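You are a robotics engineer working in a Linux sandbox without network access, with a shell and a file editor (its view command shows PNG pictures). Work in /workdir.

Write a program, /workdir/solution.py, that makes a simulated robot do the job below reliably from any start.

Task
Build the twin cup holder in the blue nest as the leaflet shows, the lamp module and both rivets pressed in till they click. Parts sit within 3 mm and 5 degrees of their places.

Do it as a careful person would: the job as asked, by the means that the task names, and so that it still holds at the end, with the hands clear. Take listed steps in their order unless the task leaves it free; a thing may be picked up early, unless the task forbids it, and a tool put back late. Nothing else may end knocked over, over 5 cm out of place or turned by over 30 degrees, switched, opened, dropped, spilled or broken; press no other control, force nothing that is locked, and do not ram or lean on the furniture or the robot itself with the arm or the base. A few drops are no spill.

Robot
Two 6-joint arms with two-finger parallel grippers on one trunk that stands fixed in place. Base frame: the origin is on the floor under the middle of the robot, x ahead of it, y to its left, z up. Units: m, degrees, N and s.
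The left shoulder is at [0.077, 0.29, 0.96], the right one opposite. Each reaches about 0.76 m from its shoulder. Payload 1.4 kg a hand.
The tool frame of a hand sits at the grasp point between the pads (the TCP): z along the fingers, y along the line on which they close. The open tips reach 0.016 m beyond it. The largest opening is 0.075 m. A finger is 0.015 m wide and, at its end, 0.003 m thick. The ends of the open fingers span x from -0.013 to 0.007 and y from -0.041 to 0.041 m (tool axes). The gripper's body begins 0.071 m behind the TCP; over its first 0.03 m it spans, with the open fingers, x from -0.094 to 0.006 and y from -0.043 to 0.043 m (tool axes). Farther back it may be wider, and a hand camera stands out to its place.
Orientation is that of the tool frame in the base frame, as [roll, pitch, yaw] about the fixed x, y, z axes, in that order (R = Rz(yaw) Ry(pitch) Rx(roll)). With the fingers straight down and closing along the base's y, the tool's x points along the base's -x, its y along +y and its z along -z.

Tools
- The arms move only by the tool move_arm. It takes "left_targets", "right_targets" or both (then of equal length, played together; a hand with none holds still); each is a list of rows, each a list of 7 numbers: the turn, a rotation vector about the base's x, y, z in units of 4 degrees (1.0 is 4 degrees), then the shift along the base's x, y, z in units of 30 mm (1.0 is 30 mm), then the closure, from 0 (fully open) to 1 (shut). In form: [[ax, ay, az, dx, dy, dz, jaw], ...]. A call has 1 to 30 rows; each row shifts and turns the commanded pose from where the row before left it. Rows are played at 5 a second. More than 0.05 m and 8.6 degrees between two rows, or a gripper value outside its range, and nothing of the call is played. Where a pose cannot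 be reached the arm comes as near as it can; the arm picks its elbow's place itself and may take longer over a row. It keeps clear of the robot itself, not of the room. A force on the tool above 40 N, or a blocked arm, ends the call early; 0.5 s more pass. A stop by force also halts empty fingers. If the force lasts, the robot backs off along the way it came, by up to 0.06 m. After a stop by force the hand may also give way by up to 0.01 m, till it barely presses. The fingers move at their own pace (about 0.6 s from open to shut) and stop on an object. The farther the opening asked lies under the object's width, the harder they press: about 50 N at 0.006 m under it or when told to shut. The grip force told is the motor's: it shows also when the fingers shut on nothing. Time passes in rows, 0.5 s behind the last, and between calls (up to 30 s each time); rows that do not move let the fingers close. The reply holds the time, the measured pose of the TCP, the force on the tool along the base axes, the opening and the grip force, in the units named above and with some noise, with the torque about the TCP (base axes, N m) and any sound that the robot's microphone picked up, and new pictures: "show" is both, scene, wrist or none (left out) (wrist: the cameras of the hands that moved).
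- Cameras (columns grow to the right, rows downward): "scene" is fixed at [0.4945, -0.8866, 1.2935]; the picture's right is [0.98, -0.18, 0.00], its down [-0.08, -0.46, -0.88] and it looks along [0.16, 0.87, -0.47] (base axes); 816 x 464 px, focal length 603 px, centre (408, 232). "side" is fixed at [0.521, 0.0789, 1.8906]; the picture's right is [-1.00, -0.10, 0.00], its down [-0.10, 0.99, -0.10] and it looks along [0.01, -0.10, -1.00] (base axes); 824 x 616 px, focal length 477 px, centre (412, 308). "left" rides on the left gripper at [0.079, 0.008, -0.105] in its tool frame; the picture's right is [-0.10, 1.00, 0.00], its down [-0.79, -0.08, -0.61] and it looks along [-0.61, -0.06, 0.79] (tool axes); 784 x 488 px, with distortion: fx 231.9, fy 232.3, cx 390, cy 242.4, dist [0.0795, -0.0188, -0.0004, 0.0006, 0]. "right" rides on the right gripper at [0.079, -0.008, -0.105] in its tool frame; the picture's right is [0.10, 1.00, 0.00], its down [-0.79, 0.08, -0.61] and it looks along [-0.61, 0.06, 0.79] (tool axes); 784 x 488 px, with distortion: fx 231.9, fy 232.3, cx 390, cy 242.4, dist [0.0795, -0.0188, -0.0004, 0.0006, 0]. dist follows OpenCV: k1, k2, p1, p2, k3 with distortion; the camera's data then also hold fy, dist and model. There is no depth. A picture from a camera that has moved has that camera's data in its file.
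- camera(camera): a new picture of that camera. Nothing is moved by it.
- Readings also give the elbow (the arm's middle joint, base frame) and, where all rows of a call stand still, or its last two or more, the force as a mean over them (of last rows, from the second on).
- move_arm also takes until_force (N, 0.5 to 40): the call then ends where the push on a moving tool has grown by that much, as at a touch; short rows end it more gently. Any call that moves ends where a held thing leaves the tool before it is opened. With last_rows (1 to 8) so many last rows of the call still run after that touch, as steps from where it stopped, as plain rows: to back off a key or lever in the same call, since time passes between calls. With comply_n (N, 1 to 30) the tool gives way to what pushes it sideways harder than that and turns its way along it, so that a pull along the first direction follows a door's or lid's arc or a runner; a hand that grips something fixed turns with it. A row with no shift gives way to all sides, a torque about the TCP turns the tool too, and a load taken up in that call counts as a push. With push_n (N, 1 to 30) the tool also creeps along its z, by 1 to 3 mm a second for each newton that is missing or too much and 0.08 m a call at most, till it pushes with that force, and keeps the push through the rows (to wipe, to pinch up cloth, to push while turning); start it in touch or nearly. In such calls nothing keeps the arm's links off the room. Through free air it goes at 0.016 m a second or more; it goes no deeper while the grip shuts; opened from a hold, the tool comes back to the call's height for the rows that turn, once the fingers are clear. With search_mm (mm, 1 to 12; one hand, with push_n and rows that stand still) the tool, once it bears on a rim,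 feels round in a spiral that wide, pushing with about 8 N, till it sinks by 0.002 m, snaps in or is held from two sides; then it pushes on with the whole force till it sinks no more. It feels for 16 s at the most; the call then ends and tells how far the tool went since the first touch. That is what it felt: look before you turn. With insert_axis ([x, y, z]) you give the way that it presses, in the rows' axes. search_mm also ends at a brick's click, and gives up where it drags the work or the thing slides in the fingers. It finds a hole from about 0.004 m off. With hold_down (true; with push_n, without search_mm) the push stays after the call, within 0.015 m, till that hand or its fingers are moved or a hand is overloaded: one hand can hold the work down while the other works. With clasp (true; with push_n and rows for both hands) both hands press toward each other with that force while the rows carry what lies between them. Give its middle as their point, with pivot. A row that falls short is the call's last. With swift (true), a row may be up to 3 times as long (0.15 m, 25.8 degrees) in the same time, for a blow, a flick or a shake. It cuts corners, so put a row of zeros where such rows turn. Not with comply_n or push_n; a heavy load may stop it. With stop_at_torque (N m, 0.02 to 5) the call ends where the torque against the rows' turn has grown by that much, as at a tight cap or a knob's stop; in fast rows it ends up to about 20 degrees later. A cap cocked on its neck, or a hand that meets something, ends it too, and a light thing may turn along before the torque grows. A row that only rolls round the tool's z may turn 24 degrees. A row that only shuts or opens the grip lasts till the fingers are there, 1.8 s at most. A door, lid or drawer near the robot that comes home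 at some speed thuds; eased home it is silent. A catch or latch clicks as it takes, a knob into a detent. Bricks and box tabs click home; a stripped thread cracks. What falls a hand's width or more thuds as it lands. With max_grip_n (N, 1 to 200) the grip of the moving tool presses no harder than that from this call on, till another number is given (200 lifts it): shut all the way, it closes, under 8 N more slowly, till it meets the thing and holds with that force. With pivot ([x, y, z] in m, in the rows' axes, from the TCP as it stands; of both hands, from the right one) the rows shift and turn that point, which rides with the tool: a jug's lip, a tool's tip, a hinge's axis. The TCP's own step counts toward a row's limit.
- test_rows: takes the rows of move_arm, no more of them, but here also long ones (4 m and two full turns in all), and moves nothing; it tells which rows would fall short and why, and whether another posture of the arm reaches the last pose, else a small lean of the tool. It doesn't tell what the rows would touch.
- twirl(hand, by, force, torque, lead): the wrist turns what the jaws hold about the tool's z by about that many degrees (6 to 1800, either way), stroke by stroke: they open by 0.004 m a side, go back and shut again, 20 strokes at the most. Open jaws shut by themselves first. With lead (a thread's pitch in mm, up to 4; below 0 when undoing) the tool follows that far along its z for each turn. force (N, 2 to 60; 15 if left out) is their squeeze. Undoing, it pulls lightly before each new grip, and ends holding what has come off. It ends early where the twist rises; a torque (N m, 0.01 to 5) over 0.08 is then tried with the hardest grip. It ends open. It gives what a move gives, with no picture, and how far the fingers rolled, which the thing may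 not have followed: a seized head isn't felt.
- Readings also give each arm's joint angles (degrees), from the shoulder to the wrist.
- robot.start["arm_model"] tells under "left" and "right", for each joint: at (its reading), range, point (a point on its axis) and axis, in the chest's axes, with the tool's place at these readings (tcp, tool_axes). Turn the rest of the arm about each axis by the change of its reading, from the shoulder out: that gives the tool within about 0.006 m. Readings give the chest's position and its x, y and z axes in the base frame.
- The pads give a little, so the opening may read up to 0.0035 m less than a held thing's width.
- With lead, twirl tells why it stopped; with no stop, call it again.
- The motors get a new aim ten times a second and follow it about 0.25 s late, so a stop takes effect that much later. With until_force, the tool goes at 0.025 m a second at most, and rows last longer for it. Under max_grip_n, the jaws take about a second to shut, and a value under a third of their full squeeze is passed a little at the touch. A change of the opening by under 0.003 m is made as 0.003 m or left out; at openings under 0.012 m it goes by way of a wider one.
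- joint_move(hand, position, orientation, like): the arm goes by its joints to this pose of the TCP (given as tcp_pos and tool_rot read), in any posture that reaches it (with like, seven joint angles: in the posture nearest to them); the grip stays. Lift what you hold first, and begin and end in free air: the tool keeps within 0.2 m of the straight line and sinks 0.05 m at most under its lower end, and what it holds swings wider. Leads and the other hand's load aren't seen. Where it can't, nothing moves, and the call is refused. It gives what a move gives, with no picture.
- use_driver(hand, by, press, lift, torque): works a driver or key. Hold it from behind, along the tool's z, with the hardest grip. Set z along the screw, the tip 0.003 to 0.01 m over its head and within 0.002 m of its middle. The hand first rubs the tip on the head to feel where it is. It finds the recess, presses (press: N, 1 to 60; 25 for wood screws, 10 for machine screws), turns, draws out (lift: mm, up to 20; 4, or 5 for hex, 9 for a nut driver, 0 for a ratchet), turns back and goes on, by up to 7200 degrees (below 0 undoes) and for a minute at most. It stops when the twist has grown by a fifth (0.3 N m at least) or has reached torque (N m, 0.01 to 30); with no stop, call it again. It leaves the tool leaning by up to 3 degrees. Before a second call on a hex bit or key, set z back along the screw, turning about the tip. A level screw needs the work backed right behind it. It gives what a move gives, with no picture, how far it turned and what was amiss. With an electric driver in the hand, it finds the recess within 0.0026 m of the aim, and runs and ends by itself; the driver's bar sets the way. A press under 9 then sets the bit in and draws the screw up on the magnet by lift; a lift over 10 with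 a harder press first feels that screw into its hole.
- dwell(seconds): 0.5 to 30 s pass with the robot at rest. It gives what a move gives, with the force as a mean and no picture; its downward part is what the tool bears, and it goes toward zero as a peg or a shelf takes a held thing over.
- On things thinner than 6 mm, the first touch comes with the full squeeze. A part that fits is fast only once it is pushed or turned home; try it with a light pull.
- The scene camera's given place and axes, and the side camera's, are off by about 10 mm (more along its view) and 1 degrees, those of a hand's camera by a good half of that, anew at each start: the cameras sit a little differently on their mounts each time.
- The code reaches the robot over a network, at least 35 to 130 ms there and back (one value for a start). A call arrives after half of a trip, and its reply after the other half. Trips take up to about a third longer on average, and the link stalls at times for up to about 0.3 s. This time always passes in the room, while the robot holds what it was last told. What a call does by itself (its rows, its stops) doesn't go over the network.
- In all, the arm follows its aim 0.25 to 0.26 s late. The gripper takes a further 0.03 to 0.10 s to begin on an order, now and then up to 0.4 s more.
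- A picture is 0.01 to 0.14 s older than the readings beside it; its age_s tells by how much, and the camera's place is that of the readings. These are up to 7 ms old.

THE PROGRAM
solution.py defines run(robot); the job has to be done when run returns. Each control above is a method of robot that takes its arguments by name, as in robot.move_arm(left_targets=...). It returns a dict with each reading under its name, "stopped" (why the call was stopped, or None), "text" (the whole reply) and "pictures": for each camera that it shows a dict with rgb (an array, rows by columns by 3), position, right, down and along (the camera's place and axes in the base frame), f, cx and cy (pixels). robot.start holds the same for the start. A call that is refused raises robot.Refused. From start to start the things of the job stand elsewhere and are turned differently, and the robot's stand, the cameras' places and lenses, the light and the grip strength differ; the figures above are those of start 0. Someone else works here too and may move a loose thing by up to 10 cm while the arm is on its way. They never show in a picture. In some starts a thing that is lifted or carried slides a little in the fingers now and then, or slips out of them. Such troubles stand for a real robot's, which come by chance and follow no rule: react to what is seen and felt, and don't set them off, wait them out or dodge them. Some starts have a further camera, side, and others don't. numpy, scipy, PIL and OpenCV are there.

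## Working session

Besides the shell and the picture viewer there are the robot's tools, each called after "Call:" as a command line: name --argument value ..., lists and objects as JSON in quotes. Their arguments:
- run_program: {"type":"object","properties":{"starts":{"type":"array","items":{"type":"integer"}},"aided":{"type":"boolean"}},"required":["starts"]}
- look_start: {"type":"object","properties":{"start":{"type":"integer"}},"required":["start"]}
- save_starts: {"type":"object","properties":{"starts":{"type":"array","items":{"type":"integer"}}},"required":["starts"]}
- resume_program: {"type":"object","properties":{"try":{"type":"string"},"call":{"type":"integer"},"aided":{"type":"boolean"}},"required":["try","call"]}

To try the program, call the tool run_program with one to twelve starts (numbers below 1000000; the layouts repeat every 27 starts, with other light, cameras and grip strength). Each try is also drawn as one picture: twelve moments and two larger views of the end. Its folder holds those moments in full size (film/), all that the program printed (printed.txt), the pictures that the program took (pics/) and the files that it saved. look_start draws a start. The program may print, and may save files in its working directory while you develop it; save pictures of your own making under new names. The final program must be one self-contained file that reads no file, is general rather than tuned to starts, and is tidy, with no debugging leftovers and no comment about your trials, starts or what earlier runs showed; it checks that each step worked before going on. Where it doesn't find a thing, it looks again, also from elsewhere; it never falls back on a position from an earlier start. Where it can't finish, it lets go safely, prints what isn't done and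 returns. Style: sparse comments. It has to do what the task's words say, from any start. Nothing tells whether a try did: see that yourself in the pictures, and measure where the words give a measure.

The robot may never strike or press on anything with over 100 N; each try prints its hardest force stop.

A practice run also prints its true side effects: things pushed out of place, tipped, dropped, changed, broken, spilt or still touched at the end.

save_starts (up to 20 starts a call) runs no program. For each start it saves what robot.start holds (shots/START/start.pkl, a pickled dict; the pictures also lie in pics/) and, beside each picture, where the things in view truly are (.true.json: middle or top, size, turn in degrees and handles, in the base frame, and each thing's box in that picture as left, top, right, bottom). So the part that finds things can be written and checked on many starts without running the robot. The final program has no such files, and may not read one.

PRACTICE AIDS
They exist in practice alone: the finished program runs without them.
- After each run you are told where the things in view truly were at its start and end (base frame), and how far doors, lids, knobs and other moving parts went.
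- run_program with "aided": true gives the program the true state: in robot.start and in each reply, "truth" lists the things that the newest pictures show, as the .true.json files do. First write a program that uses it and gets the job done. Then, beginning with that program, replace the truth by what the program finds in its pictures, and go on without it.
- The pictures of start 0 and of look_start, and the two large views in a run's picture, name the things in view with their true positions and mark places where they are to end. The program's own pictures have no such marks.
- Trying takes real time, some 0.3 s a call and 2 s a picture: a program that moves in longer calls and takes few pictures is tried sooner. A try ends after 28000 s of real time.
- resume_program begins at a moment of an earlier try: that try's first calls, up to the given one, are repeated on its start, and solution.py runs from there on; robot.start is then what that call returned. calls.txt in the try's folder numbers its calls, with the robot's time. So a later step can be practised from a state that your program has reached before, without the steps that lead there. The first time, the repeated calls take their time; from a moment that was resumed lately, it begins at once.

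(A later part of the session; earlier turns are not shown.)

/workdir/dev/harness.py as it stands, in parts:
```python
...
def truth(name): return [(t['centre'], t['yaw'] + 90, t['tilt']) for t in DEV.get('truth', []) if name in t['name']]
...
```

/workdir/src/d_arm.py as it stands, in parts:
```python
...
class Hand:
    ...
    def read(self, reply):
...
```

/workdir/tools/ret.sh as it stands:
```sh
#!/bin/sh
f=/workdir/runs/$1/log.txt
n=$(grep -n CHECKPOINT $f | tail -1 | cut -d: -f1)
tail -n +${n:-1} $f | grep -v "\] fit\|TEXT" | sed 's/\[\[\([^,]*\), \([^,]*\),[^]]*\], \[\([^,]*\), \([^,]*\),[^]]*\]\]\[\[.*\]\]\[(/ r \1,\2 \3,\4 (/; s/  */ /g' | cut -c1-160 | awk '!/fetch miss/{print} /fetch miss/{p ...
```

Call:
run_program --starts '[27,29,30,34,35,37,40,43,45,51,52,41]' --aided true

```text
start 27: the program ran to its end; ended at 696 s after 289 calls; force stops 0; side effects: none; picture: runs/040_start27/film.png
truly, at the start (base frame, m): assembly nest middle [0.648, 0.032, 0.749], turned -94.0 degrees; holder housing middle [0.686, 0.341, 0.798], turned -91.0 degrees; trim plate middle [0.688, -0.251, 0.773], turned -92.0 degrees; well mat middle [0.553, 0.429, 0.774], turned -91.0 degrees; light ring middle [0.552, 0.318, 0.773], turned -91.0 degrees; centring finger middle [0.461, 0.433, 0.774], turned -91.0 degrees; centring finger middle [0.46, 0.378, 0.774], turned -91.0 degrees; centring finger middle [0.46, 0.323, 0.774], turned -91.0 degrees; well mat middle [0.557, -0.159, 0.774], turned -92.0 degrees; light ring middle [0.553, -0.27, 0.773], turned -92.0 degrees; centring finger middle [0.465, -0.153, 0.774], turned -92.0 degrees; centring finger middle [0.463, -0.208, 0.774], turned -92.0 degrees; centring finger middle [0.461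, -0.263, 0.774], turned -92.0 degrees; push rivet middle [0.551, 0.232, 0.758], turned -91.0 degrees; push rivet middle [0.55, -0.356, 0.758], turned -92.0 degrees; lamp module middle [0.465, -0.328, 0.761], turned -92.0 degrees
truly, at the end (base frame, m): assembly nest middle [0.629, 0.046, 0.749], turned -97.0 degrees; holder housing middle [0.628, 0.046, 0.784], turned -97.0 degrees; trim plate middle [0.629, 0.045, 0.82], turned -96.0 degrees; well mat middle [0.633, 0.101, 0.764], turned -97.0 degrees; light ring middle [0.637, 0.102, 0.81], turned -76.0 degrees; centring finger middle [0.668, 0.076, 0.794], turned -127.0 degrees; centring finger middle [0.596, 0.084, 0.794], turned 113.0 degrees; centring finger middle [0.639, 0.143, 0.794], turned -7.0 degrees; well mat middle [0.62, -0.01, 0.764], turned -97.0 degrees; light ring middle [0.622, -0.009, 0.81], turned -6.0 degrees; centring finger middle [0.66, 0.007, 0.794], turned -67.0 degrees; centring finger middle [0.588, 0.016, 0.794], turned 53.0 degrees; centring finger middle [0.617, -0.052, 0.794], turned 173.0 degrees; push rivet middle [0.666, 0.041, 0.821], turned -127.0 degrees; push rivet middle [0.591, 0.05, 0.821], turned -51.0 degrees; lamp module middle [0.628, 0.046, 0.805], turned -96.0 degrees
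The cup holder is built.

start 29: the program ran to its end; ended at 736 s after 296 calls; force stops 1, the hardest at 40 N; side effects: none; picture: runs/040_start29/film.png
truly, at the start (base frame, m): assembly nest middle [0.681, 0.002, 0.749], turned -106.0 degrees; holder housing middle [0.689, 0.289, 0.798], turned -90.0 degrees; trim plate middle [0.691, -0.325, 0.773], turned -96.0 degrees; well mat middle [0.555, 0.376, 0.774], turned -90.0 degrees; light ring middle [0.555, 0.265, 0.773], turned -90.0 degrees; centring finger middle [0.463, 0.38, 0.774], turned -90.0 degrees; centring finger middle [0.462, 0.325, 0.774], turned -90.0 degrees; centring finger middle [0.462, 0.27, 0.774], turned -90.0 degrees; well mat middle [0.567, -0.224, 0.774], turned -96.0 degrees; light ring middle [0.555, -0.335, 0.773], turned -96.0 degrees; centring finger middle [0.475, -0.212, 0.774], turned -96.0 degrees; centring finger middle [0.47, -0.267, 0.774], turned -96.0 degrees; centring finger middle [0.464, -0.321, 0.774], turned -96.0 degrees; push rivet middle [0.554, 0.179, 0.758], turned -90.0 degrees; push rivet middle [0.546, -0.42, 0.758], turned -96.0 degrees; lamp module middle [0.463, -0.387, 0.761], turned -96.0 degrees
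truly, at the end (base frame, m): assembly nest middle [0.668, 0.0, 0.749], turned -93.0 degrees; holder housing middle [0.668, 0.001, 0.784], turned -93.0 degrees; trim plate middle [0.668, 0.001, 0.82], turned -93.0 degrees; well mat middle [0.669, 0.057, 0.764], turned -93.0 degrees; light ring middle [0.673, 0.058, 0.81], turned -92.0 degrees; centring finger middle [0.707, 0.034, 0.794], turned -123.0 degrees; centring finger middle [0.633, 0.038, 0.794], turned 117.0 degrees; centring finger middle [0.673, 0.099, 0.794], turned -3.0 degrees; well mat middle [0.663, -0.055, 0.764], turned -94.0 degrees; light ring middle [0.665, -0.056, 0.81], turned -14.0 degrees; centring finger middle [0.702, -0.036, 0.794], turned -63.0 degrees; centring finger middle [0.629, -0.032, 0.794], turned 57.0 degrees; centring finger middle [0.662, -0.097, 0.794], turned 176.0 degrees; push rivet middle [0.706, -0.001, 0.821], turned -123.0 degrees; push rivet middle [0.63, 0.003, 0.821], turned -93.0 degrees; lamp module middle [0.668, 0.001, 0.805], turned -93.0 degrees
The cup holder is built.

start 30: the program ran to its end; ended at 717 s after 296 calls; force stops 0; side effects: none; picture: runs/040_start30/film.png
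truly, at the start (base frame, m): assembly nest middle [0.639, 0.032, 0.749], turned -89.0 degrees; holder housing middle [0.69, 0.351, 0.798], turned -86.0 degrees; trim plate middle [0.676, -0.249, 0.773], turned -92.0 degrees; well mat middle [0.55, 0.429, 0.774], turned -86.0 degrees; light ring middle [0.557, 0.319, 0.773], turned -86.0 degrees; centring finger middle [0.458, 0.426, 0.774], turned -86.0 degrees; centring finger middle [0.462, 0.371, 0.774], turned -86.0 degrees; centring finger middle [0.465, 0.317, 0.774], turned -86.0 degrees; well mat middle [0.545, -0.159, 0.774], turned -92.0 degrees; light ring middle [0.542, -0.27, 0.773], turned -92.0 degrees; centring finger middle [0.453, -0.153, 0.774], turned -92.0 degrees; centring finger middle [0.451, -0.208, 0.774], turned -92.0 degrees; centring finger middle [0.45, -0.263, 0.774], turned -92.0 degrees; push rivet middle [0.563, 0.233, 0.758], turned -86.0 degrees; push rivet middle [0.539, -0.355, 0.758], turned -92.0 degrees; lamp module middle [0.454, -0.328, 0.761], turned -92.0 degrees
truly, at the end (base frame, m): assembly nest middle [0.616, 0.034, 0.749], turned -98.0 degrees; holder housing middle [0.615, 0.035, 0.784], turned -98.0 degrees; trim plate middle [0.616, 0.036, 0.82], turned -98.0 degrees; well mat middle [0.621, 0.091, 0.764], turned -98.0 degrees; light ring middle [0.623, 0.091, 0.81], turned -97.0 degrees; centring finger middle [0.656, 0.065, 0.794], turned -128.0 degrees; centring finger middle [0.583, 0.075, 0.794], turned 112.0 degrees; centring finger middle [0.628, 0.132, 0.794], turned -8.0 degrees; well mat middle [0.606, -0.02, 0.764], turned -98.0 degrees; light ring middle [0.609, -0.022, 0.81], turned -19.0 degrees; centring finger middle [0.647, -0.004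, 0.794], turned -68.0 degrees; centring finger middle [0.574, 0.006, 0.794], turned 52.0 degrees; centring finger middle [0.602, -0.063, 0.794], turned 172.0 degrees; push rivet middle [0.653, 0.03, 0.821], turned -129.0 degrees; push rivet middle [0.578, 0.04, 0.821], turned -53.0 degrees; lamp module middle [0.615, 0.035, 0.805], turned -98.0 degrees
The cup holder is built.

start 34: the program ran to its end; ended at 717 s after 302 calls; force stops 0; side effects: none; picture: runs/040_start34/film.png
truly, at the start (base frame, m): assembly nest middle [0.666, -0.004, 0.749], turned -85.0 degrees; holder housing middle [0.678, 0.294, 0.798], turned -92.0 degrees; trim plate middle [0.676, -0.323, 0.773], turned -96.0 degrees; well mat middle [0.547, 0.385, 0.774], turned -92.0 degrees; light ring middle [0.543, 0.274, 0.773], turned -92.0 degrees; centring finger middle [0.455, 0.392, 0.774], turned -92.0 degrees; centring finger middle [0.453, 0.337, 0.774], turned -92.0 degrees; centring finger middle [0.451, 0.282, 0.774], turned -92.0 degrees; well mat middle [0.551, -0.223, 0.774], turned -96.0 degrees; light ring middle [0.54, -0.334, 0.773], turned -96.0 degrees; centring finger middle [0.46, -0.211, 0.774], turned -96.0 degrees; centring finger middle [0.454, -0.266, 0.774], turned -96.0 degrees; centring finger middle [0.449, -0.321, 0.774], turned -96.0 degrees; push rivet middle [0.54, 0.188, 0.758], turned -92.0 degrees; push rivet middle [0.532, -0.419, 0.758], turned -96.0 degrees; lamp module middle [0.449, -0.386, 0.761], turned -96.0 degrees
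truly, at the end (base frame, m): assembly nest middle [0.649, 0.002, 0.749], turned -89.0 degrees; holder housing middle [0.649, 0.002, 0.784], turned -89.0 degrees; trim plate middle [0.65, 0.003, 0.82], turned -89.0 degrees; well mat middle [0.646, 0.058, 0.764], turned -88.0 degrees; light ring middle [0.646, 0.059, 0.81], turned -71.0 degrees; centring finger middle [0.685, 0.038, 0.794], turned -119.0 degrees; centring finger middle [0.612, 0.036, 0.794], turned 121.0 degrees; centring finger middle [0.647, 0.101, 0.794], turned 1.0 degrees; well mat middle [0.648, -0.054, 0.764], turned -89.0 degrees; light ring middle [0.651, -0.055, 0.81], turned -10.0 degrees; centring finger middle [0.686, -0.032, 0.794], turned -59.0 degrees; centring finger middle [0.612, -0.033, 0.794], turned 61.0 degrees; centring finger middle [0.651, -0.096, 0.794], turned -180.0 degrees; push rivet middle [0.687, 0.003, 0.821], turned -135.0 degrees; push rivet middle [0.611, 0.002, 0.821], turned -95.0 degrees; lamp module middle [0.649, 0.002, 0.805], turned -89.0 degrees
The cup holder is built.

start 35: the program ran to its end; ended at 755 s after 310 calls; force stops 0; side effects: none; picture: runs/040_start35/film.png
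truly, at the start (base frame, m): assembly nest middle [0.64, 0.09, 0.749], turned -90.0 degrees; holder housing middle [0.681, 0.369, 0.798], turned -88.0 degrees; trim plate middle [0.681, -0.203, 0.773], turned -84.0 degrees; well mat middle [0.545, 0.452, 0.774], turned -88.0 degrees; light ring middle [0.548, 0.341, 0.773], turned -88.0 degrees; centring finger middle [0.452, 0.451, 0.774], turned -88.0 degrees; centring finger middle [0.454, 0.396, 0.774], turned -88.0 degrees; centring finger middle [0.456, 0.342, 0.774], turned -88.0 degrees; well mat middle [0.539, -0.131, 0.774], turned -84.0 degrees; light ring middle [0.55, -0.241, 0.773], turned -84.0 degrees; centring finger middle [0.447, -0.137, 0.774], turned -84.0 degrees; centring finger middle [0.453, -0.192, 0.774], turned -84.0 degrees; centring finger middle [0.458, -0.247, 0.774], turned -84.0 degrees; push rivet middle [0.551, 0.255, 0.758], turned -88.0 degrees; push rivet middle [0.559, -0.327, 0.758], turned -84.0 degrees; lamp module middle [0.471, -0.311, 0.761], turned -84.0 degrees
truly, at the end (base frame, m): assembly nest middle [0.619, 0.088, 0.749], turned -87.0 degrees; holder housing middle [0.619, 0.088, 0.784], turned -87.0 degrees; trim plate middle [0.619, 0.088, 0.82], turned -87.0 degrees; well mat middle [0.614, 0.144, 0.764], turned -87.0 degrees; light ring middle [0.614, 0.145, 0.81], turned -89.0 degrees; centring finger middle [0.653, 0.125, 0.794], turned -117.0 degrees; centring finger middle [0.58, 0.121, 0.794], turned 123.0 degrees; centring finger middle [0.614, 0.186, 0.794], turned 3.0 degrees; well mat middle [0.62, 0.032, 0.764], turned -87.0 degrees; light ring middle [0.622, 0.032, 0.81], turned -27.0 degrees; centring finger middle [0.657, 0.055, 0.794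], turned -57.0 degrees; centring finger middle [0.584, 0.052, 0.794], turned 63.0 degrees; centring finger middle [0.624, -0.01, 0.794], turned -177.0 degrees; push rivet middle [0.657, 0.09, 0.821], turned -117.0 degrees; push rivet middle [0.581, 0.086, 0.821], turned -42.0 degrees; lamp module middle [0.619, 0.088, 0.805], turned -87.0 degrees
The cup holder is built.

start 37: the program ran to its end; ended at 705 s after 300 calls; force stops 0; side effects: none; picture: runs/040_start37/film.png
truly, at the start (base frame, m): assembly nest middle [0.64, 0.04, 0.749], turned -90.0 degrees; holder housing middle [0.677, 0.324, 0.798], turned -96.0 degrees; trim plate middle [0.683, -0.238, 0.773], turned -91.0 degrees; well mat middle [0.553, 0.425, 0.774], turned -96.0 degrees; light ring middle [0.541, 0.315, 0.773], turned -96.0 degrees; centring finger middle [0.462, 0.438, 0.774], turned -96.0 degrees; centring finger middle [0.456, 0.384, 0.774], turned -96.0 degrees; centring finger middle [0.45, 0.329, 0.774], turned -96.0 degrees; well mat middle [0.55, -0.148, 0.774], turned -91.0 degrees; light ring middle [0.548, -0.259, 0.773], turned -91.0 degrees; centring finger middle [0.458, -0.144, 0.774], turned -91.0 degrees; centring finger middle [0.457, -0.199, 0.774], turned -91.0 degrees; centring finger middle [0.456, -0.254, 0.774], turned -91.0 degrees; push rivet middle [0.531, 0.23, 0.758], turned -96.0 degrees; push rivet middle [0.546, -0.345, 0.758], turned -91.0 degrees; lamp module middle [0.461, -0.319, 0.761], turned -91.0 degrees
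truly, at the end (base frame, m): assembly nest middle [0.619, 0.058, 0.749], turned -97.0 degrees; holder housing middle [0.62, 0.058, 0.784], turned -97.0 degrees; trim plate middle [0.62, 0.058, 0.82], turned -97.0 degrees; well mat middle [0.624, 0.114, 0.764], turned -96.0 degrees; light ring middle [0.625, 0.115, 0.81], turned -78.0 degrees; centring finger middle [0.66, 0.089, 0.794], turned -127.0 degrees; centring finger middle [0.587, 0.097, 0.794], turned 113.0 degrees; centring finger middle [0.631, 0.156, 0.794], turned -7.0 degrees; well mat middle [0.611, 0.003, 0.764], turned -97.0 degrees; light ring middle [0.615, 0.001, 0.81], turned -22.0 degrees; centring finger middle [0.652, 0.019, 0.794], turned -67.0 degrees; centring finger middle [0.579, 0.028, 0.794], turned 53.0 degrees; centring finger middle [0.607, -0.04, 0.794], turned 173.0 degrees; push rivet middle [0.657, 0.053, 0.821], turned -127.0 degrees; push rivet middle [0.582, 0.063, 0.821], turned -52.0 degrees; lamp module middle [0.619, 0.058, 0.805], turned -97.0 degrees
The cup holder is built.

start 40: the program ran to its end; ended at 713 s after 301 calls; force stops 0; side effects: none; picture: runs/040_start40/film.png
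truly, at the start (base frame, m): assembly nest middle [0.668, -0.013, 0.749], turned -91.0 degrees; holder housing middle [0.686, 0.298, 0.798], turned -82.0 degrees; trim plate middle [0.667, -0.295, 0.773], turned -92.0 degrees; well mat middle [0.541, 0.365, 0.774], turned -82.0 degrees; light ring middle [0.556, 0.255, 0.773], turned -82.0 degrees; centring finger middle [0.449, 0.355, 0.774], turned -82.0 degrees; centring finger middle [0.457, 0.3, 0.774], turned -82.0 degrees; centring finger middle [0.464, 0.246, 0.774], turned -82.0 degrees; well mat middle [0.536, -0.204, 0.774], turned -92.0 degrees; light ring middle [0.532, -0.315, 0.773], turned -92.0 degrees; centring finger middle [0.444, -0.198, 0.774], turned -92.0 degrees; centring finger middle [0.442, -0.253, 0.774], turned -92.0 degrees; centring finger middle [0.44, -0.308, 0.774], turned -92.0 degrees; push rivet middle [0.568, 0.17, 0.758], turned -82.0 degrees; push rivet middle [0.53, -0.401, 0.758], turned -92.0 degrees; lamp module middle [0.445, -0.373, 0.761], turned -92.0 degrees
truly, at the end (base frame, m): assembly nest middle [0.64, -0.006, 0.749], turned -85.0 degrees; holder housing middle [0.64, -0.006, 0.784], turned -86.0 degrees; trim plate middle [0.641, -0.005, 0.82], turned -86.0 degrees; well mat middle [0.634, 0.05, 0.764], turned -86.0 degrees; light ring middle [0.637, 0.05, 0.81], turned -82.0 degrees; centring finger middle [0.674, 0.031, 0.794], turned -115.0 degrees; centring finger middle [0.6, 0.026, 0.794], turned 124.0 degrees; centring finger middle [0.633, 0.092, 0.794], turned 4.0 degrees; well mat middle [0.643, -0.062, 0.764], turned -86.0 degrees; light ring middle [0.644, -0.062, 0.81], turned -57.0 degrees; centring finger middle [0.679, -0.038, 0.794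], turned -56.0 degrees; centring finger middle [0.606, -0.043, 0.794], turned 64.0 degrees; centring finger middle [0.648, -0.104, 0.794], turned -175.0 degrees; push rivet middle [0.678, -0.003, 0.821], turned -116.0 degrees; push rivet middle [0.602, -0.009, 0.821], turned -55.0 degrees; lamp module middle [0.64, -0.006, 0.805], turned -85.0 degrees
The cup holder is built.

start 43: the program ran to its end; ended at 738 s after 306 calls; force stops 0; side effects: none; picture: runs/040_start43/film.png
truly, at the start (base frame, m): assembly nest middle [0.647, -0.014, 0.749], turned -82.0 degrees; holder housing middle [0.675, 0.269, 0.798], turned -94.0 degrees; trim plate middle [0.707, -0.298, 0.773], turned -91.0 degrees; well mat middle [0.548, 0.365, 0.774], turned -94.0 degrees; light ring middle [0.54, 0.254, 0.773], turned -94.0 degrees; centring finger middle [0.456, 0.374, 0.774], turned -94.0 degrees; centring finger middle [0.452, 0.319, 0.774], turned -94.0 degrees; centring finger middle [0.448, 0.264, 0.774], turned -94.0 degrees; well mat middle [0.574, -0.208, 0.774], turned -91.0 degrees; light ring middle [0.572, -0.319, 0.773], turned -91.0 degrees; centring finger middle [0.482, -0.203, 0.774], turned -91.0 degrees; centring finger middle [0.481, -0.258, 0.774], turned -91.0 degrees; centring finger middle [0.48, -0.313, 0.774], turned -91.0 degrees; push rivet middle [0.534, 0.168, 0.758], turned -94.0 degrees; push rivet middle [0.571, -0.405, 0.758], turned -91.0 degrees; lamp module middle [0.485, -0.379, 0.761], turned -91.0 degrees
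truly, at the end (base frame, m): assembly nest middle [0.639, -0.021, 0.749], turned -94.0 degrees; holder housing middle [0.639, -0.021, 0.784], turned -93.0 degrees; trim plate middle [0.64, -0.021, 0.82], turned -93.0 degrees; well mat middle [0.64, 0.035, 0.764], turned -93.0 degrees; light ring middle [0.64, 0.036, 0.81], turned -62.0 degrees; centring finger middle [0.677, 0.012, 0.794], turned -123.0 degrees; centring finger middle [0.604, 0.016, 0.794], turned 118.0 degrees; centring finger middle [0.644, 0.077, 0.794], turned -3.0 degrees; well mat middle [0.634, -0.077, 0.764], turned -93.0 degrees; light ring middle [0.637, -0.078, 0.81], turned -125.0 degrees; centring finger middle [0.673, -0.058, 0.794], turned -63.0 degrees; centring finger middle [0.6, -0.054, 0.794], turned 57.0 degrees; centring finger middle [0.634, -0.119, 0.794], turned 177.0 degrees; push rivet middle [0.677, -0.023, 0.821], turned -138.0 degrees; push rivet middle [0.601, -0.019, 0.821], turned -93.0 degrees; lamp module middle [0.639, -0.021, 0.805], turned -93.0 degrees
The cup holder is built.

start 45: the program ran to its end; ended at 707 s after 304 calls; force stops 0; side effects: none; picture: runs/040_start45/film.png
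truly, at the start (base frame, m): assembly nest middle [0.613, -0.013, 0.749], turned -79.0 degrees; holder housing middle [0.63, 0.284, 0.798], turned -87.0 degrees; trim plate middle [0.639, -0.298, 0.773], turned -86.0 degrees; well mat middle [0.491, 0.362, 0.774], turned -87.0 degrees; light ring middle [0.498, 0.251, 0.773], turned -87.0 degrees; centring finger middle [0.399, 0.36, 0.774], turned -87.0 degrees; centring finger middle [0.402, 0.305, 0.774], turned -87.0 degrees; centring finger middle [0.405, 0.25, 0.774], turned -87.0 degrees; well mat middle [0.499, -0.22, 0.774], turned -86.0 degrees; light ring middle [0.507, -0.331, 0.773], turned -86.0 degrees; centring finger middle [0.407, -0.224, 0.774], turned -86.0 degrees; centring finger middle [0.411, -0.279, 0.774], turned -86.0 degrees; centring finger middle [0.415, -0.333, 0.774], turned -86.0 degrees; push rivet middle [0.503, 0.166, 0.758], turned -87.0 degrees; push rivet middle [0.513, -0.417, 0.758], turned -86.0 degrees; lamp module middle [0.425, -0.398, 0.761], turned -86.0 degrees
truly, at the end (base frame, m): assembly nest middle [0.578, -0.017, 0.749], turned -81.0 degrees; holder housing middle [0.579, -0.017, 0.784], turned -81.0 degrees; trim plate middle [0.579, -0.017, 0.82], turned -81.0 degrees; well mat middle [0.568, 0.038, 0.764], turned -81.0 degrees; light ring middle [0.57, 0.039, 0.81], turned -51.0 degrees; centring finger middle [0.609, 0.023, 0.794], turned -111.0 degrees; centring finger middle [0.536, 0.012, 0.794], turned 129.0 degrees; centring finger middle [0.563, 0.08, 0.794], turned 9.0 degrees; well mat middle [0.586, -0.073, 0.764], turned -81.0 degrees; light ring middle [0.589, -0.073, 0.81], turned -50.0 degrees; centring finger middle [0.62, -0.045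, 0.794], turned -51.0 degrees; centring finger middle [0.548, -0.057, 0.794], turned 69.0 degrees; centring finger middle [0.594, -0.114, 0.794], turned -171.0 degrees; push rivet middle [0.616, -0.011, 0.821], turned -111.0 degrees; push rivet middle [0.541, -0.023, 0.821], turned -81.0 degrees; lamp module middle [0.579, -0.017, 0.805], turned -81.0 degrees
The cup holder is built.

start 51: the program ran to its end; ended at 789 s after 325 calls; force stops 1, the hardest at 40 N; side effects: none; picture: runs/040_start51/film.png
truly, at the start (base frame, m): assembly nest middle [0.644, 0.092, 0.749], turned -93.0 degrees; holder housing middle [0.692, 0.374, 0.798], turned -91.0 degrees; trim plate middle [0.684, -0.211, 0.773], turned -94.0 degrees; well mat middle [0.56, 0.464, 0.774], turned -91.0 degrees; light ring middle [0.557, 0.353, 0.773], turned -91.0 degrees; centring finger middle [0.468, 0.469, 0.774], turned -91.0 degrees; centring finger middle [0.467, 0.414, 0.774], turned -91.0 degrees; centring finger middle [0.465, 0.359, 0.774], turned -91.0 degrees; well mat middle [0.557, -0.114, 0.774], turned -94.0 degrees; light ring middle [0.549, -0.225, 0.773], turned -94.0 degrees; centring finger middle [0.466, -0.104, 0.774], turned -94.0 degrees; centring finger middle [0.462, -0.159, 0.774], turned -94.0 degrees; centring finger middle [0.457, -0.214, 0.774], turned -94.0 degrees; push rivet middle [0.555, 0.267, 0.758], turned -91.0 degrees; push rivet middle [0.542, -0.31, 0.758], turned -94.0 degrees; lamp module middle [0.458, -0.279, 0.761], turned -94.0 degrees
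truly, at the end (base frame, m): assembly nest middle [0.619, 0.09, 0.749], turned -93.0 degrees; holder housing middle [0.619, 0.09, 0.784], turned -93.0 degrees; trim plate middle [0.62, 0.09, 0.82], turned -93.0 degrees; well mat middle [0.621, 0.146, 0.764], turned -93.0 degrees; light ring middle [0.623, 0.147, 0.81], turned -93.0 degrees; centring finger middle [0.657, 0.122, 0.794], turned -123.0 degrees; centring finger middle [0.584, 0.126, 0.794], turned 117.0 degrees; centring finger middle [0.624, 0.188, 0.794], turned -3.0 degrees; well mat middle [0.614, 0.034, 0.764], turned -93.0 degrees; light ring middle [0.615, 0.034, 0.81], turned -4.0 degrees; centring finger middle [0.58, 0.057, 0.794], turned 57.0 degrees; centring finger middle [0.653, 0.053, 0.794], turned -63.0 degrees; centring finger middle [0.613, -0.008, 0.794], turned 177.0 degrees; push rivet middle [0.657, 0.087, 0.821], turned -124.0 degrees; push rivet middle [0.581, 0.092, 0.821], turned -48.0 degrees; lamp module middle [0.619, 0.09, 0.805], turned -93.0 degrees
The cup holder is built.

start 52: the program ran to its end; ended at 788 s after 333 calls; force stops 0; side effects: none; picture: runs/040_start52/film.png
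truly, at the start (base frame, m): assembly nest middle [0.64, 0.029, 0.749], turned -89.0 degrees; holder housing middle [0.677, 0.334, 0.798], turned -89.0 degrees; trim plate middle [0.679, -0.247, 0.773], turned -87.0 degrees; well mat middle [0.541, 0.418, 0.774], turned -89.0 degrees; light ring middle [0.543, 0.307, 0.773], turned -89.0 degrees; centring finger middle [0.448, 0.419, 0.774], turned -89.0 degrees; centring finger middle [0.45, 0.364, 0.774], turned -89.0 degrees; centring finger middle [0.451, 0.309, 0.774], turned -89.0 degrees; well mat middle [0.541, -0.166, 0.774], turned -87.0 degrees; light ring middle [0.546, -0.277, 0.773], turned -87.0 degrees; centring finger middle [0.449, -0.168, 0.774], turned -87.0 degrees; centring finger middle [0.451, -0.223, 0.774], turned -87.0 degrees; centring finger middle [0.454, -0.278, 0.774], turned -87.0 degrees; push rivet middle [0.545, 0.221, 0.758], turned -89.0 degrees; push rivet middle [0.551, -0.363, 0.758], turned -87.0 degrees; lamp module middle [0.464, -0.342, 0.761], turned -87.0 degrees
truly, at the end (base frame, m): assembly nest middle [0.615, 0.037, 0.749], turned -96.0 degrees; holder housing middle [0.615, 0.037, 0.784], turned -96.0 degrees; trim plate middle [0.615, 0.038, 0.82], turned -97.0 degrees; well mat middle [0.619, 0.093, 0.764], turned -96.0 degrees; light ring middle [0.621, 0.094, 0.81], turned -96.0 degrees; centring finger middle [0.655, 0.068, 0.794], turned -126.0 degrees; centring finger middle [0.582, 0.076, 0.794], turned 114.0 degrees; centring finger middle [0.626, 0.135, 0.794], turned -6.0 degrees; well mat middle [0.607, -0.018, 0.764], turned -96.0 degrees; light ring middle [0.609, -0.019, 0.81], turned -6.0 degrees; centring finger middle [0.647, -0.001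, 0.794], turned -66.0 degrees; centring finger middle [0.574, 0.007, 0.794], turned 54.0 degrees; centring finger middle [0.604, -0.061, 0.794], turned 173.0 degrees; push rivet middle [0.653, 0.033, 0.821], turned -126.0 degrees; push rivet middle [0.577, 0.041, 0.821], turned -51.0 degrees; lamp module middle [0.615, 0.037, 0.805], turned -96.0 degrees
The cup holder is built.

start 41: the program ran to its end; ended at 847 s after 320 calls; force stops 0; side effects: none; picture: runs/040_start41/film.png
truly, at the start (base frame, m): assembly nest middle [0.603, -0.021, 0.749], turned -93.0 degrees; holder housing middle [0.629, 0.279, 0.798], turned -98.0 degrees; trim plate middle [0.613, -0.31, 0.773], turned -89.0 degrees; well mat middle [0.508, 0.383, 0.774], turned -98.0 degrees; light ring middle [0.493, 0.273, 0.773], turned -98.0 degrees; centring finger middle [0.417, 0.399, 0.774], turned -98.0 degrees; centring finger middle [0.41, 0.344, 0.774], turned -98.0 degrees; centring finger middle [0.402, 0.29, 0.774], turned -98.0 degrees; well mat middle [0.478, -0.224, 0.774], turned -89.0 degrees; light ring middle [0.479, -0.335, 0.773], turned -89.0 degrees; centring finger middle [0.386, -0.222, 0.774], turned -89.0 degrees; centring finger middle [0.386, -0.277, 0.774], turned -89.0 degrees; centring finger middle [0.387, -0.332, 0.774], turned -89.0 degrees; push rivet middle [0.482, 0.188, 0.758], turned -98.0 degrees; push rivet middle [0.48, -0.421, 0.758], turned -89.0 degrees; lamp module middle [0.393, -0.397, 0.761], turned -89.0 degrees
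truly, at the end (base frame, m): assembly nest middle [0.574, -0.004, 0.749], turned -97.0 degrees; holder housing middle [0.574, -0.004, 0.784], turned -97.0 degrees; trim plate middle [0.575, -0.004, 0.82], turned -97.0 degrees; well mat middle [0.579, 0.052, 0.764], turned -97.0 degrees; light ring middle [0.581, 0.053, 0.81], turned -63.0 degrees; centring finger middle [0.614, 0.027, 0.794], turned -127.0 degrees; centring finger middle [0.542, 0.034, 0.794], turned 113.0 degrees; centring finger middle [0.585, 0.094, 0.794], turned -7.0 degrees; well mat middle [0.566, -0.059, 0.764], turned -97.0 degrees; light ring middle [0.568, -0.061, 0.81], turned -5.0 degrees; centring finger middle [0.606, -0.042, 0.794], turned -67.0 degrees; centring finger middle [0.533, -0.034, 0.794], turned 53.0 degrees; centring finger middle [0.563, -0.102, 0.794], turned 173.0 degrees; push rivet middle [0.612, -0.008, 0.821], turned -127.0 degrees; push rivet middle [0.537, 0.001, 0.821], turned -51.0 degrees; lamp module middle [0.574, -0.004, 0.805], turned 83.0 degrees
The cup holder is built.
```

```bash
cd /workdir && python3 tools/sm.py '040*' 6 | cut -c1-260 | head -40
```

```text
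040_start27 9:nest:NOTE jump [ 18.18  16.94 -11.89  -2.04   0.21  -2. 67:fingerL:grip(-0.0,0.5,-1°)err[-2.5  0.7  1.   1. ] 92:fingerL:grip(0.0,0.2,-1°)err[-1.6  1.7  1.7  1. ] 188:plateR:grip(-4.1,0.6,3°)err[0.9 0.1 0.6 0. ] 201:rivetL:grip(-0.8,0.0,-1°)err[-
040_start29 69:fingerL:grip(0.1,0.2,0°)err[-2.8 -0.1  0.7  1. ] 109:fingerR:grip(0.1,0.1,0°)err[3.  0.2 0.2 1. ] 150:lampR:STOP(hand): the force on the tool p)
040_start30 48:matR:LOST mat 51:matR:NOTE seek mat 86.52159453591335 0.9177102652514403
040_start34 193:plateR:grip(2.2,3.2,0°)err[-0.1 -0.5  1.   1. ] 226:rivetR:grip(-0.7,1.2,-10°)err[-1.3 -0.5  1.8  1. ]
040_start35 214:rivetL:grip(-0.3,-0.1,-1°)err[-2.5  1.8  1.9  0. ]
040_start37 70:fingerL:grip(-0.1,0.3,-0°)err[-2.5  0.6  0.9  1. ] 185:ringR:try2
040_start40 91:fingerL:grip(-0.3,0.2,-2°)err[-2.4  1.  -0.8  2. ]
040_start41 45:matL:grip(-0.5,1.6,-1°)err[-2.1  1.   1.9  1. ] 56:matR:NOTE jump [-26.56  -0.01  17.59   0.16   0.02  -0. 111:fingerR:NOTE jump [-26.96   1.26   5.35   0.16  -0.03   0. 112:fingerR:grip(0.2,-0.0,0°)err[2.7 0.1 0.6 1. ] 126:fingerR:NOTE jump [-1
040_start43 30:housingL:LOST housing 33:housingL:NOTE seek housing 267.94627340473255 0.93346602863 67:matR:grip(-0.5,0.8,-0°)err[-2.  -0.6  1.7  1. ]
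040_start45 91:fingerL:grip(-0.1,-0.1,-2°)err[-2.   1.1  1.6  2. ] 258:rivetR:STOP(hand): the held thing left the) 258:rivetR:BLOCKED
040_start51 30:housingL:grip(2.0,-1.7,-0°)err[-0.4  0.5  0.7  0. ] 57:matR:grip(-1.0,1.2,-1°)err[-2.6  0.4  1.8  0. ] 70:fingerL:grip(-0.0,-0.1,0°)err[ 2.6 -0.4  1.1  1. ] 158:lampR:STOP(hand): the force on the tool p) 196:plateR:grip(4.4,4.9,-0°)err[-0.8  0.1
040_start52 28:housingL:STOP(and): the held thing left the ) 28:housingL:LOST housing 31:housingL:NOTE seek housing 274.09827753427317 0.91960899384 78:fingerL:grip(-0.4,-0.2,-0°)err[-3.8 -0.6  1.2  1. ] 117:fingerR:grip(0.3,0.4,-0°)err[3.7 0.2 0.3 1. ] 220:ri
```

```bash
cd /workdir && cat > tools/endm.py <<'E'
import sys,glob,json,numpy as np,re
for d in sorted(glob.glob('/workdir/runs/'+sys.argv[1])):
    last={}
    rows=[json.loads(l) for l in open(d+'/truth.txt')]
    for c,t in rows[-12:]:
        h=[x for x in t if 'housing' in x['name']]
        if not h: continue
        h=h[0];a=np.radians(h['yaw']+90);R=np.array([[np.cos(a),np.sin(a),0],[-np.sin(a),np.cos(a),0],[0,0,1]])
        for x in t:
            p=R@(np.array(x['centre'])-h['centre'])*1000
            if np.hypot(*p[:2])<125 and x['name'] in('light ring','well mat'):
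                s=np.sign(p[1]);last[x['name'][-4:]+('L' if s>0 else 'R')]=(round(p[0],1),round(s*p[1]-56,1),x['yaw']-h['yaw'])
    tl=[round(float(m)) for m in re.findall(r'CENTRE \w+ (\S+)',open(d+'/log.txt').read())]
    print(d[-11:],' '.join(f'{k}{v[:2] if "ring" in k else v}' for k,v in sorted(last.items())).replace('np.float64',''),tl)
E
python3 tools/endm.py '040*' | sed 's/[()]//g'; sed -n '/^def mat_mesh/,/^def finger_mesh/p' src/b_models.py; for s in 29 51; do grep -n "press\|STOP\|snap" runs/040_start$s/log.txt | grep "^[0-9]*:\[1[456]" | cut -c1-190; done
```

```text
040_start27  matL-1.7, -0.8, 0.0  matR-1.1, 0.6, 0.0 ringL2.1, 0.7 ringR0.7, -0.7 [40, 40, 40]
040_start29  matL-1.9, -0.0, 0.0  matR-2.1, 0.2, -1.0 ringL2.0, 1.2 ringR-0.0, 1.1 [49, 49, 46, 46]
040_start30  matL-1.9, 0.3, 0.0  matR-1.3, -0.3, 0.0 ringL0.1, 0.6 ringR2.0, 1.3 [37, 37, 43, 43]
040_start34  matL-2.0, 0.0, 1.0  matR-2.0, -0.0, 0.0 ringL-2.0, 1.0 ringR1.0, 1.0 [46, 46, 46, 46]
040_start35  matL-2.1, 0.2, 0.0  matR-1.9, -0.0, 0.0 ringL-2.0, 1.2 ringR0.1, 0.1 [30, 30, 48, 48]
040_start37  matL-2.9, 0.1, 1.0  matR-2.2, -0.3, 0.0 ringL-2.0, 1.2 ringR2.0, 1.2 [37, 37, 42, 43]
040_start40  matL-2.1, 0.3, 0.0  matR-0.9, 0.1, 0.0 ringL0.9, 0.1 ringR0.1, 0.1 [43, 43, 46, 46]
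040_start41  matL-1.9, 0.2, 0.0  matR-1.2, -0.4, 0.0 ringL0.0, 1.4 ringR1.0, 1.3 [31, 31, 22, 22]
040_start43  matL-1.9, -0.0, 0.0  matR-2.1, 0.2, 0.0 ringL-2.0, 1.0 ringR1.0, 1.0 [45, 46, 40, 39]
040_start45  matL-2.3, 0.0, 0.0  matR-1.8, 0.4, 0.0 ringL-0.1, 0.7 ringR1.1, 0.9 [33, 34, 31, 31]
040_start51  matL-0.9, 0.0, 0.0  matR-2.1, 0.2, 0.0 ringL1.0, 1.1 ringR-1.1, 0.1 [31, 31, 49, 49]
040_start52  matL-1.9, 0.1, 0.0  matR-2.2, -0.5, 0.0 ringL0.0, 1.3 ringR-0.1, 0.3 [40, 40, 40, 40]
def mat_mesh(squash=1.0):
    mesh = Mesh()
    mesh.at = np.diag([1, squash, 1, 1])
    mesh.lathe([(0, 0), (37.5, 0), (37.5, 4.1), (0, 4.1)], RUBBER, n=48)
    mesh.box(20.3, 24.7, -7.5, 7.5, 4.1, 23.4, RUBBER)
    return mesh.done()


def finger_mesh():
311:[148 377s] press 7 [0.1 0.  7.6] [-0.05  2.72  1.75  0.47 -0.19 -0.26] [-0.91  0.17 -2.82  0.05 -0.16  0.03]
312:[149 379s] press 13 [ 1.2  1.6 13.2] [-0.07  4.89  2.43  1.65 -0.15 -0.12] [ 0.37 -0.02 -1.65 -0.02 -0.05 -0.16]
313:[150 380s] STOPPED stopped in row 3 (right hand): the force on the tool passed its limit at 40 N (the readings are from after the stop); the commanded pose is now the measured one
314:[150 380s] TEXT ['heard: snap', 'stopped in row 3 (right hand): the force on the tool passed its limit at 40 N (the readings are from after the stop); the commanded pose is now the measu
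315:[150 380s] press 18 [0.7 0.1 1.5] [0. 0. 0. 0. 0. 0.] [-0.27  0.16 -0.25 -0.14 -0.37  0.02]
325:[156 402s] press 7 [4.  5.3 8.8] [-0.25  3.17  1.68  3.19 -2.14 -0.13] [-1.59  0.86 -3.98 -0.11 -0.46 -0.15]
326:[157 404s] press 13 [ 0.4  0.6 13.3] [-0.13  5.17  3.2   5.7  -3.63 -0.18] [ 0.94 -0.65 -1.82  0.14  0.06 -0.27]
327:[158 405s] STOPPED stopped in row 3 (right hand): the force on the tool passed its limit at 40 N (the readings are from after the stop); the commanded pose is now the measured one
328:[158 405s] TEXT ['heard: snap', 'stopped in row 3 (right hand): the force on the tool passed its limit at 40 N (the readings are from after the stop); the commanded pose is now the measu
329:[158 405s] press 18 [2.2 4.  1.3] [0. 0. 0. 0. 0. 0.] [-1.82 -0.17 -0.24  0.32 -0.44  0.02]
```

```bash
cd /workdir && grep "NOTE\|LOST\|BLOCK\|INSTALL\|STOP" runs/040_start41/log.txt | sed 's/  */ /g' | cut -c1-150
```

```text
[22 46s] INSTALL housing left 4.25 (0, 0, 38, 0, 37) 34 0.0 0.0
[37 90s] INSTALL mat left 4.25 (22.5, 0, 9, 0, 14) 34 0.0 0.0
[49 120s] INSTALL mat right 4.25 (22.5, 0, 9, 0, 14) 34 0.0 0.0
[56 140s] NOTE jump [-26.56 -0.01 17.59 0.16 0.02 -0.14]
[64 166s] INSTALL finger left 1.250197631062407 (0, 0, 36, -90, 10) 10 0.0 0.0
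[78 202s] INSTALL finger left 1.25 (0, 0, 36, 90, 10) 10 0.0 0.0
[92 242s] INSTALL finger left 3.125 (0, 0, 36, 0, 20) 25 0.0 0.0
[103 272s] INSTALL finger right 1.25 (0, 0, 36, 90, 10) 10 0.0 0.0
[111 294s] NOTE jump [-26.96 1.26 5.35 0.16 -0.03 0.59]
[119 323s] INSTALL finger right 1.25 (0, 0, 36, -90, 10) 10 0.0 0.0
[126 343s] NOTE jump [-14.02 -23.63 4.18 0.19 0.08 0.54]
[134 367s] INSTALL finger right 2.737936692794433 (0, 0, 36, 0, 20) 19 0.0 0.0
[149 416s] INSTALL lamp right 2.0892541190801657 (0, 0, 1.5, 90, 27.7) 16 180.0 0.0
[169 469s] INSTALL ring left 1.25 (0, 40.8, 1, 0, 3.7) 10 0.0 29.999999999999996
[183 505s] INSTALL ring right 1.25 (0, 40.8, 1, 0, 3.7) 10 0.0 89.99999999999999
[190 525s] NOTE jump [ -0.79 -26.71 1.85 0.45 0.42 -0.13]
[198 549s] INSTALL plate right 3.154058710596898 (0, 0, 0.5, 0, 33) 25 0.0 0.0
[205 572s] LOST housing
[214 600s] INSTALL rivet left 2.8837711965513195 (0, 0, 2, 0, 16) 22 0.0 -30.00000000000003
[232 639s] INSTALL rivet right 1.2583584907336451 (0, 0, 2, 0, 16) 10 0.0 45.00000000000001
[288 755s] STOPPED stopped in row 4 (right hand): the held thing left the tool; the commanded pose is now the measured one
```

```bash
cd /workdir && for s in 27 29 34 35 37 43; do tools/ret.sh 040_start$s 80 | grep -o "CENTRE.*\|pinch.*" | sed 's/(\[.*//; s/\(\.[0-9]\)[0-9]*/\1/g' | tr '\n' '|' | cut -c1-560; echo; echo; done; grep "^\[\(5[3-7]\|11[0-2]\|20[4-8]\) " runs/040_start41/log.txt | sed 's/  */ /g' | cut -c1-170 | head -50
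```

```text
CENTRE left 40.0 [-0.2 -2.5 0.4] r -0.5,53.3 -0.4,-54.5 |pinch 24.6 [ 0.4 -0.0 0.7] r 2.1,56.7 0.7,-55.3 |pinch 45.5 [ 0.4 -0.0 0.7] r 2.1,56.7 0.7,-55.3 |CENTRE left 39.6 [-1.9 -1.4 0.4] r 2.1,56.7 0.7,-55.3 |CENTRE right 39.8 [-0.5 1.2 0.2] r 2.1,56.7 0.7,-55.3 |


CENTRE left 48.8 [ 0.2 -2.8 0.3] r -0.8,53.0 -1.2,-53.1 |pinch 25.0 [ 0.6 0.0 -0.1] r 3.0,57.2 -0.2,-53.1 |pinch 46.0 [ 0.6 -0.2 0.0] r 3.0,57.2 -0.2,-53.1 |CENTRE left 49.1 [-1.5 -1.5 0.3] r 3.0,57.2 -0.2,-53.1 |CENTRE right 45.8 [0.3 3.1 0.1 ] r 3.0,57.2 -0.2,-53.1 |pinch 24.7 [ 0.1 0.2 -0.4] r 2.0,57.2 -0.0,-57.1 |pinch 45.8 [ 0.1 0.0 -0.6] r 2.0,57.2 -0.0,-57.1 |CENTRE right 45.8 [ 0.5 -0.8 0.0] r 2.0,57.2 -0.0,-57.1 |


CENTRE left 45.7 [ 0.4 -2.5 0.2] r -1.1,53.0 0.1,-54.0 |pinch 24.7 [-1.0 0.0 0.5] r -3.0,58.1 0.1,-53.0 |pinch 45.6 [-1.0 0.0 0.4] r -3.0,58.1 0.1,-53.0 |CENTRE left 45.8 [-1.5 1.9 0.2] r -3.0,58.1 0.1,-53.0 |CENTRE right 45.6 [0.0 3.2 0.3] r -3.0,58.1 0.1,-53.0 |pinch 24.7 [0.0 0.7 0.2] r -2.0,57.0 1.0,-57.0 |pinch 45.6 [-0.0 0.9 0.1] r -2.0,57.0 1.0,-57.0 |CENTRE right 45.8 [-0.6 1.4 0.3] r -2.0,57.0 1.0,-57.0 |


CENTRE left 30.2 [-0.9 -3.0 0.4] r -1.2,53.1 -0.8,-53.0 |pinch 24.0 [ 0.0 -0.4 -1.0] r -2.0,57.2 -0.8,-54.0 |pinch 46.1 [ 0.1 -0.7 -2.3] r -2.0,57.2 -0.8,-54.0 |CENTRE left 30.1 [-1.4 -1.4 0.4] r -2.0,57.2 -0.8,-54.0 |CENTRE right 47.8 [-0.7 3.2 0.2] r -2.0,57.2 -0.8,-54.0 |pinch 25.2 [0.3 0.6 0.7] r -2.0,57.2 0.1,-56.1 |pinch 46.1 [0.2 0.7 0.6] r -2.0,57.2 0.1,-56.1 |CENTRE right 47.9 [-0.4 -0.9 0.1] r -2.0,57.2 0.1,-56.1 |


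CENTRE left 36.5 [ 0.4 -2.9 0.3] r -0.5,53.3 -1.5,-53.6 |pinch 24.6 [ 0.7 0.0 -0.2] r -1.1,58.3 -0.5,-53.5 |pinch 45.5 [1. 0.9 0.2] r -1.1,58.3 -0.5,-53.5 |CENTRE left 36.8 [-1.1 2.6 0.3] r -1.1,58.3 -0.5,-53.5 |CENTRE right 42.3 [-0.2 2.9 0.4] r -1.1,58.3 -0.5,-53.5 |pinch 24.9 [-0.0 0.6 0.5] r -2.0,57.2 2.0,-57.2 |pinch 45.8 [-0.4 0.2 -2. ] r -2.0,57.2 2.0,-57.2 |CENTRE right 42.7 [-1.6 0.0 0.4] r -2.0,57.2 2.0,-57.2 |


CENTRE left 45.3 [ 0.1 -1.5 0.1] r -1.8,55.0 -1.2,-54.2 |pinch 24.7 [0.3 0.5 1.2 ] r -2.0,57.0 -0.1,-55.1 |pinch 45.9 [-0.5 -0.0 -0.4] r -2.0,57.0 -0.1,-55.1 |CENTRE left 45.5 [-1.5 1.6 0.1] r -2.0,57.0 -0.1,-55.1 |CENTRE right 39.7 [-1.2 1.8 0.7] r -2.0,57.0 -0.1,-55.1 |pinch 24.7 [ 0.3 -0.4 -2.1] r -2.0,57.0 1.0,-57.0 |pinch 45.5 [ 0.3 -0.4 -2.2] r -2.0,57.0 1.0,-57.0 |CENTRE right 39.3 [-2.3 0.2 0.7] r -2.0,57.0 1.0,-57.0 |


[53 132s] fit 55 0.3s tray:201/0.89/0.8 mat:262/0.83/0.6 ring:317/0.64/0.7 plate:452/0.72/0.7
[53 132s] fetch miss 1.4221700247898503 [ 0.21 0.62 0.52 -0.75 0.41 0.45]
[54 133s] at part [-0.28 1.05 -0.07 0.14 0.19 -0.02]
[55 135s] gap 12.0
[56 140s] fit 56 0.1s mat:185/0.65/0.7
[56 140s] fit 57 0.2s mat:186/0.66/5.3
[56 140s] fit 58 0.2s mat:170/0.38/4.8
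[56 140s] fit 59 0.2s mat:208/0.53/5.3
[56 140s] fit 60 0.1s mat:155/0.19/3.3
[56 140s] fit 61 0.2s mat:198/0.17/1.9
[56 140s] fit 62 0.2s mat:156/0.23/5.2
[56 140s] fit 63 0.1s mat:123/0.16/1.1
[56 140s] fit 64 0.2s mat:184/0.67/9.8
[56 140s] fit 65 0.2s mat:185/0.67/9.7
[56 140s] fit 66 0.2s mat:146/0.49/1.1
[56 140s] fit 67 0.5s mat:8/0.04/1.0 housing:591/0.09/1.1
[56 140s] fit 68 0.3s nest:7/0.00/1.3 mat:32/0.11/1.1 housing:410/0.19/1.2
[56 140s] fit 69 0.3s nest:7/0.00/0.8 mat:31/0.04/0.7 housing:460/0.15/0.8
[56 140s] fit 70 0.3s nest:13/0.87/2.8 mat:39/0.86/2.2 housing:456/0.79/2.8
[56 140s] NOTE jump [-26.56 -0.01 17.59 0.16 0.02 -0.14]
[56 140s] fit 71 0.7s tray:98/0.27/2.0 mat:8/0.11/2.0 ring:32/0.00/2.2 rivet:10/0.18/2.0 housing:583/0.08/1.7 tray:109/0.91/1.1 plate:306/0.68/1.1
[56 140s] fit 72 0.5s tray:97/0.29/3.3 mat:6/0.07/2.1 ring:25/0.00/2.6 rivet:6/0.23/2.2 housing:591/0.06/2.2 tray:108/0.89/3.8 plate:304/0.50/3.7
[56 140s] fit 73 0.4s tray:102/0.01/2.5 mat:18/0.26/0.8 ring:32/0.00/2.3 rivet:11/0.08/1.8 housing:557/0.07/0.8 tray:105/0.86/1.6 plate:303/0.27/1.6
[56 140s] fit 74 0.3s nest:13/0.87/2.4 tray:97/0.78/3.7 mat:39/0.86/3.4 housing:457/0.79/2.4 tray:90/0.85/1.2 plate:280/0.12/1.2
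[56 140s] fit 75 0.3s nest:13/0.87/2.9 tray:96/0.78/2.8 mat:39/0.86/2.2 housing:457/0.79/2.9 tray:91/0.85/3.7 plate:280/0.13/3.7
[56 140s] fit 76 0.4s tray:102/0.01/2.3 mat:19/0.28/1.0 ring:33/0.00/2.3 rivet:11/0.01/1.9 housing:550/0.08/1.1 tray:104/0.87/1.1 plate:302/0.27/1.1
[57 150s] fit 77 0.1s mat:165/0.80/0.3
[57 150s] fit 78 0.3s nest:7/0.54/1.0 mat:9/0.83/1.1 housing:771/0.82/1.0
[57 150s] place miss 1.35 [ 0. 1.25 58.21 0.09 0.25 -0.02] [ 0.21 0.66 0.56 -0.83 0.46 0.43] grip [ 0.44 -0.38 -0.25 -0.75 0.24 -0.35] ERR [0.4 0.7 0.5 0. ]
[111 294s] fit 169 0.1s finger:80/0.52/0.6
[111 294s] fit 170 0.1s finger:80/0.56/4.2
[111 294s] fit 171 0.1s finger:72/0.49/4.1
[111 294s] fit 172 0.1s finger:80/0.52/4.6
[111 294s] fit 173 0.1s finger:71/0.52/7.9
[111 294s] fit 174 0.1s finger:81/0.53/13.5
[111 294s] fit 175 0.1s finger:72/0.50/21.7
[111 294s] fit 176 0.1s finger:78/0.50/20.5
[111 294s] fit 177 0.1s finger:81/0.36/8.4
[111 294s] fit 178 0.1s finger:81/0.36/17.7
[111 294s] fit 179 0.1s finger:82/0.53/13.6
[111 294s] fit 180 0.3s nest:191/0.20/1.4 mat:20/0.13/1.4 finger:30/0.06/1.4 finger:30/0.16/1.4 finger:45/0.00/1.3 housing:809/0.12/1.4 mat:29/0.10/1.3
[111 294s] fit 181 0.2s nest:194/0.21/2.1 mat:28/0.07/1.9 finger:19/0.36/1.6 finger:32/0.15/2.0 finger:38/0.00/1.6 housing:713/0.14/2.1 mat:33/0.20/2.4
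[111 294s] fit 182 0.2s nest:175/0.22/2.4 mat:23/0.17/2.3 finger:21/0.23/2.3 finger:32/0.09/2.2 finger:44/0.02/2.5 housing:711/0.12/2.4 mat:29/0.14/2.5
[111 294s] fit 183 0.3s nest:82/0.67/2.1 mat:39/0.95/2.4 finger:45/0.73/2.6 finger:32/0.78/2.6 finger:40/0.83/1.4 housing:982/0.84/2.2 mat:82/0.97/2.1
[111 294s] NOTE jump [-26.96 1.26 5.35 0.16 -0.03 0.59]
[111 294s] fit 184 0.7s nest:185/0.20/2.1 tray:131/0.36/1.6 mat:20/0.21/2.0 ring:55/0.03/2.3 rivet:19/0.00/2.1 finger:30/0.00/1.9 finger:33/0.17/2.1 finger:45/0.02/1.8 ho
[111 294s] fit 185 0.5s nest:184/0.21/1.9 tray:138/0.38/2.0 mat:21/0.23/1.7 ring:58/0.07/1.6 rivet:19/0.00/1.5 finger:30/0.00/1.7 finger:32/0.10/1.7 finger:44/0.02/2.1 ho
[111 294s] fit 186 0.7s nest:189/0.03/2.0 tray:127/0.06/1.3 mat:22/0.04/1.9 ring:50/0.06/1.7 rivet:17/0.00/1.6 finger:32/0.06/1.8 finger:26/0.12/2.1 finger:45/0.02/1.8 ho
[111 294s] fit 187 0.6s nest:85/0.65/2.1 tray:112/0.68/2.6 mat:39/0.94/2.3 ring:29/0.50/2.8 rivet:12/0.86/2.4 finger:45/0.72/2.4 finger:32/0.72/2.4 finger:40/0.80/1.4 hou
[111 294s] fit 188 0.7s nest:186/0.20/1.9 tray:132/0.32/1.4 mat:20/0.12/1.7 ring:55/0.03/2.1 rivet:19/0.00/1.8 finger:30/0.00/1.7 finger:33/0.14/1.9 finger:45/0.02/1.5 ho
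```

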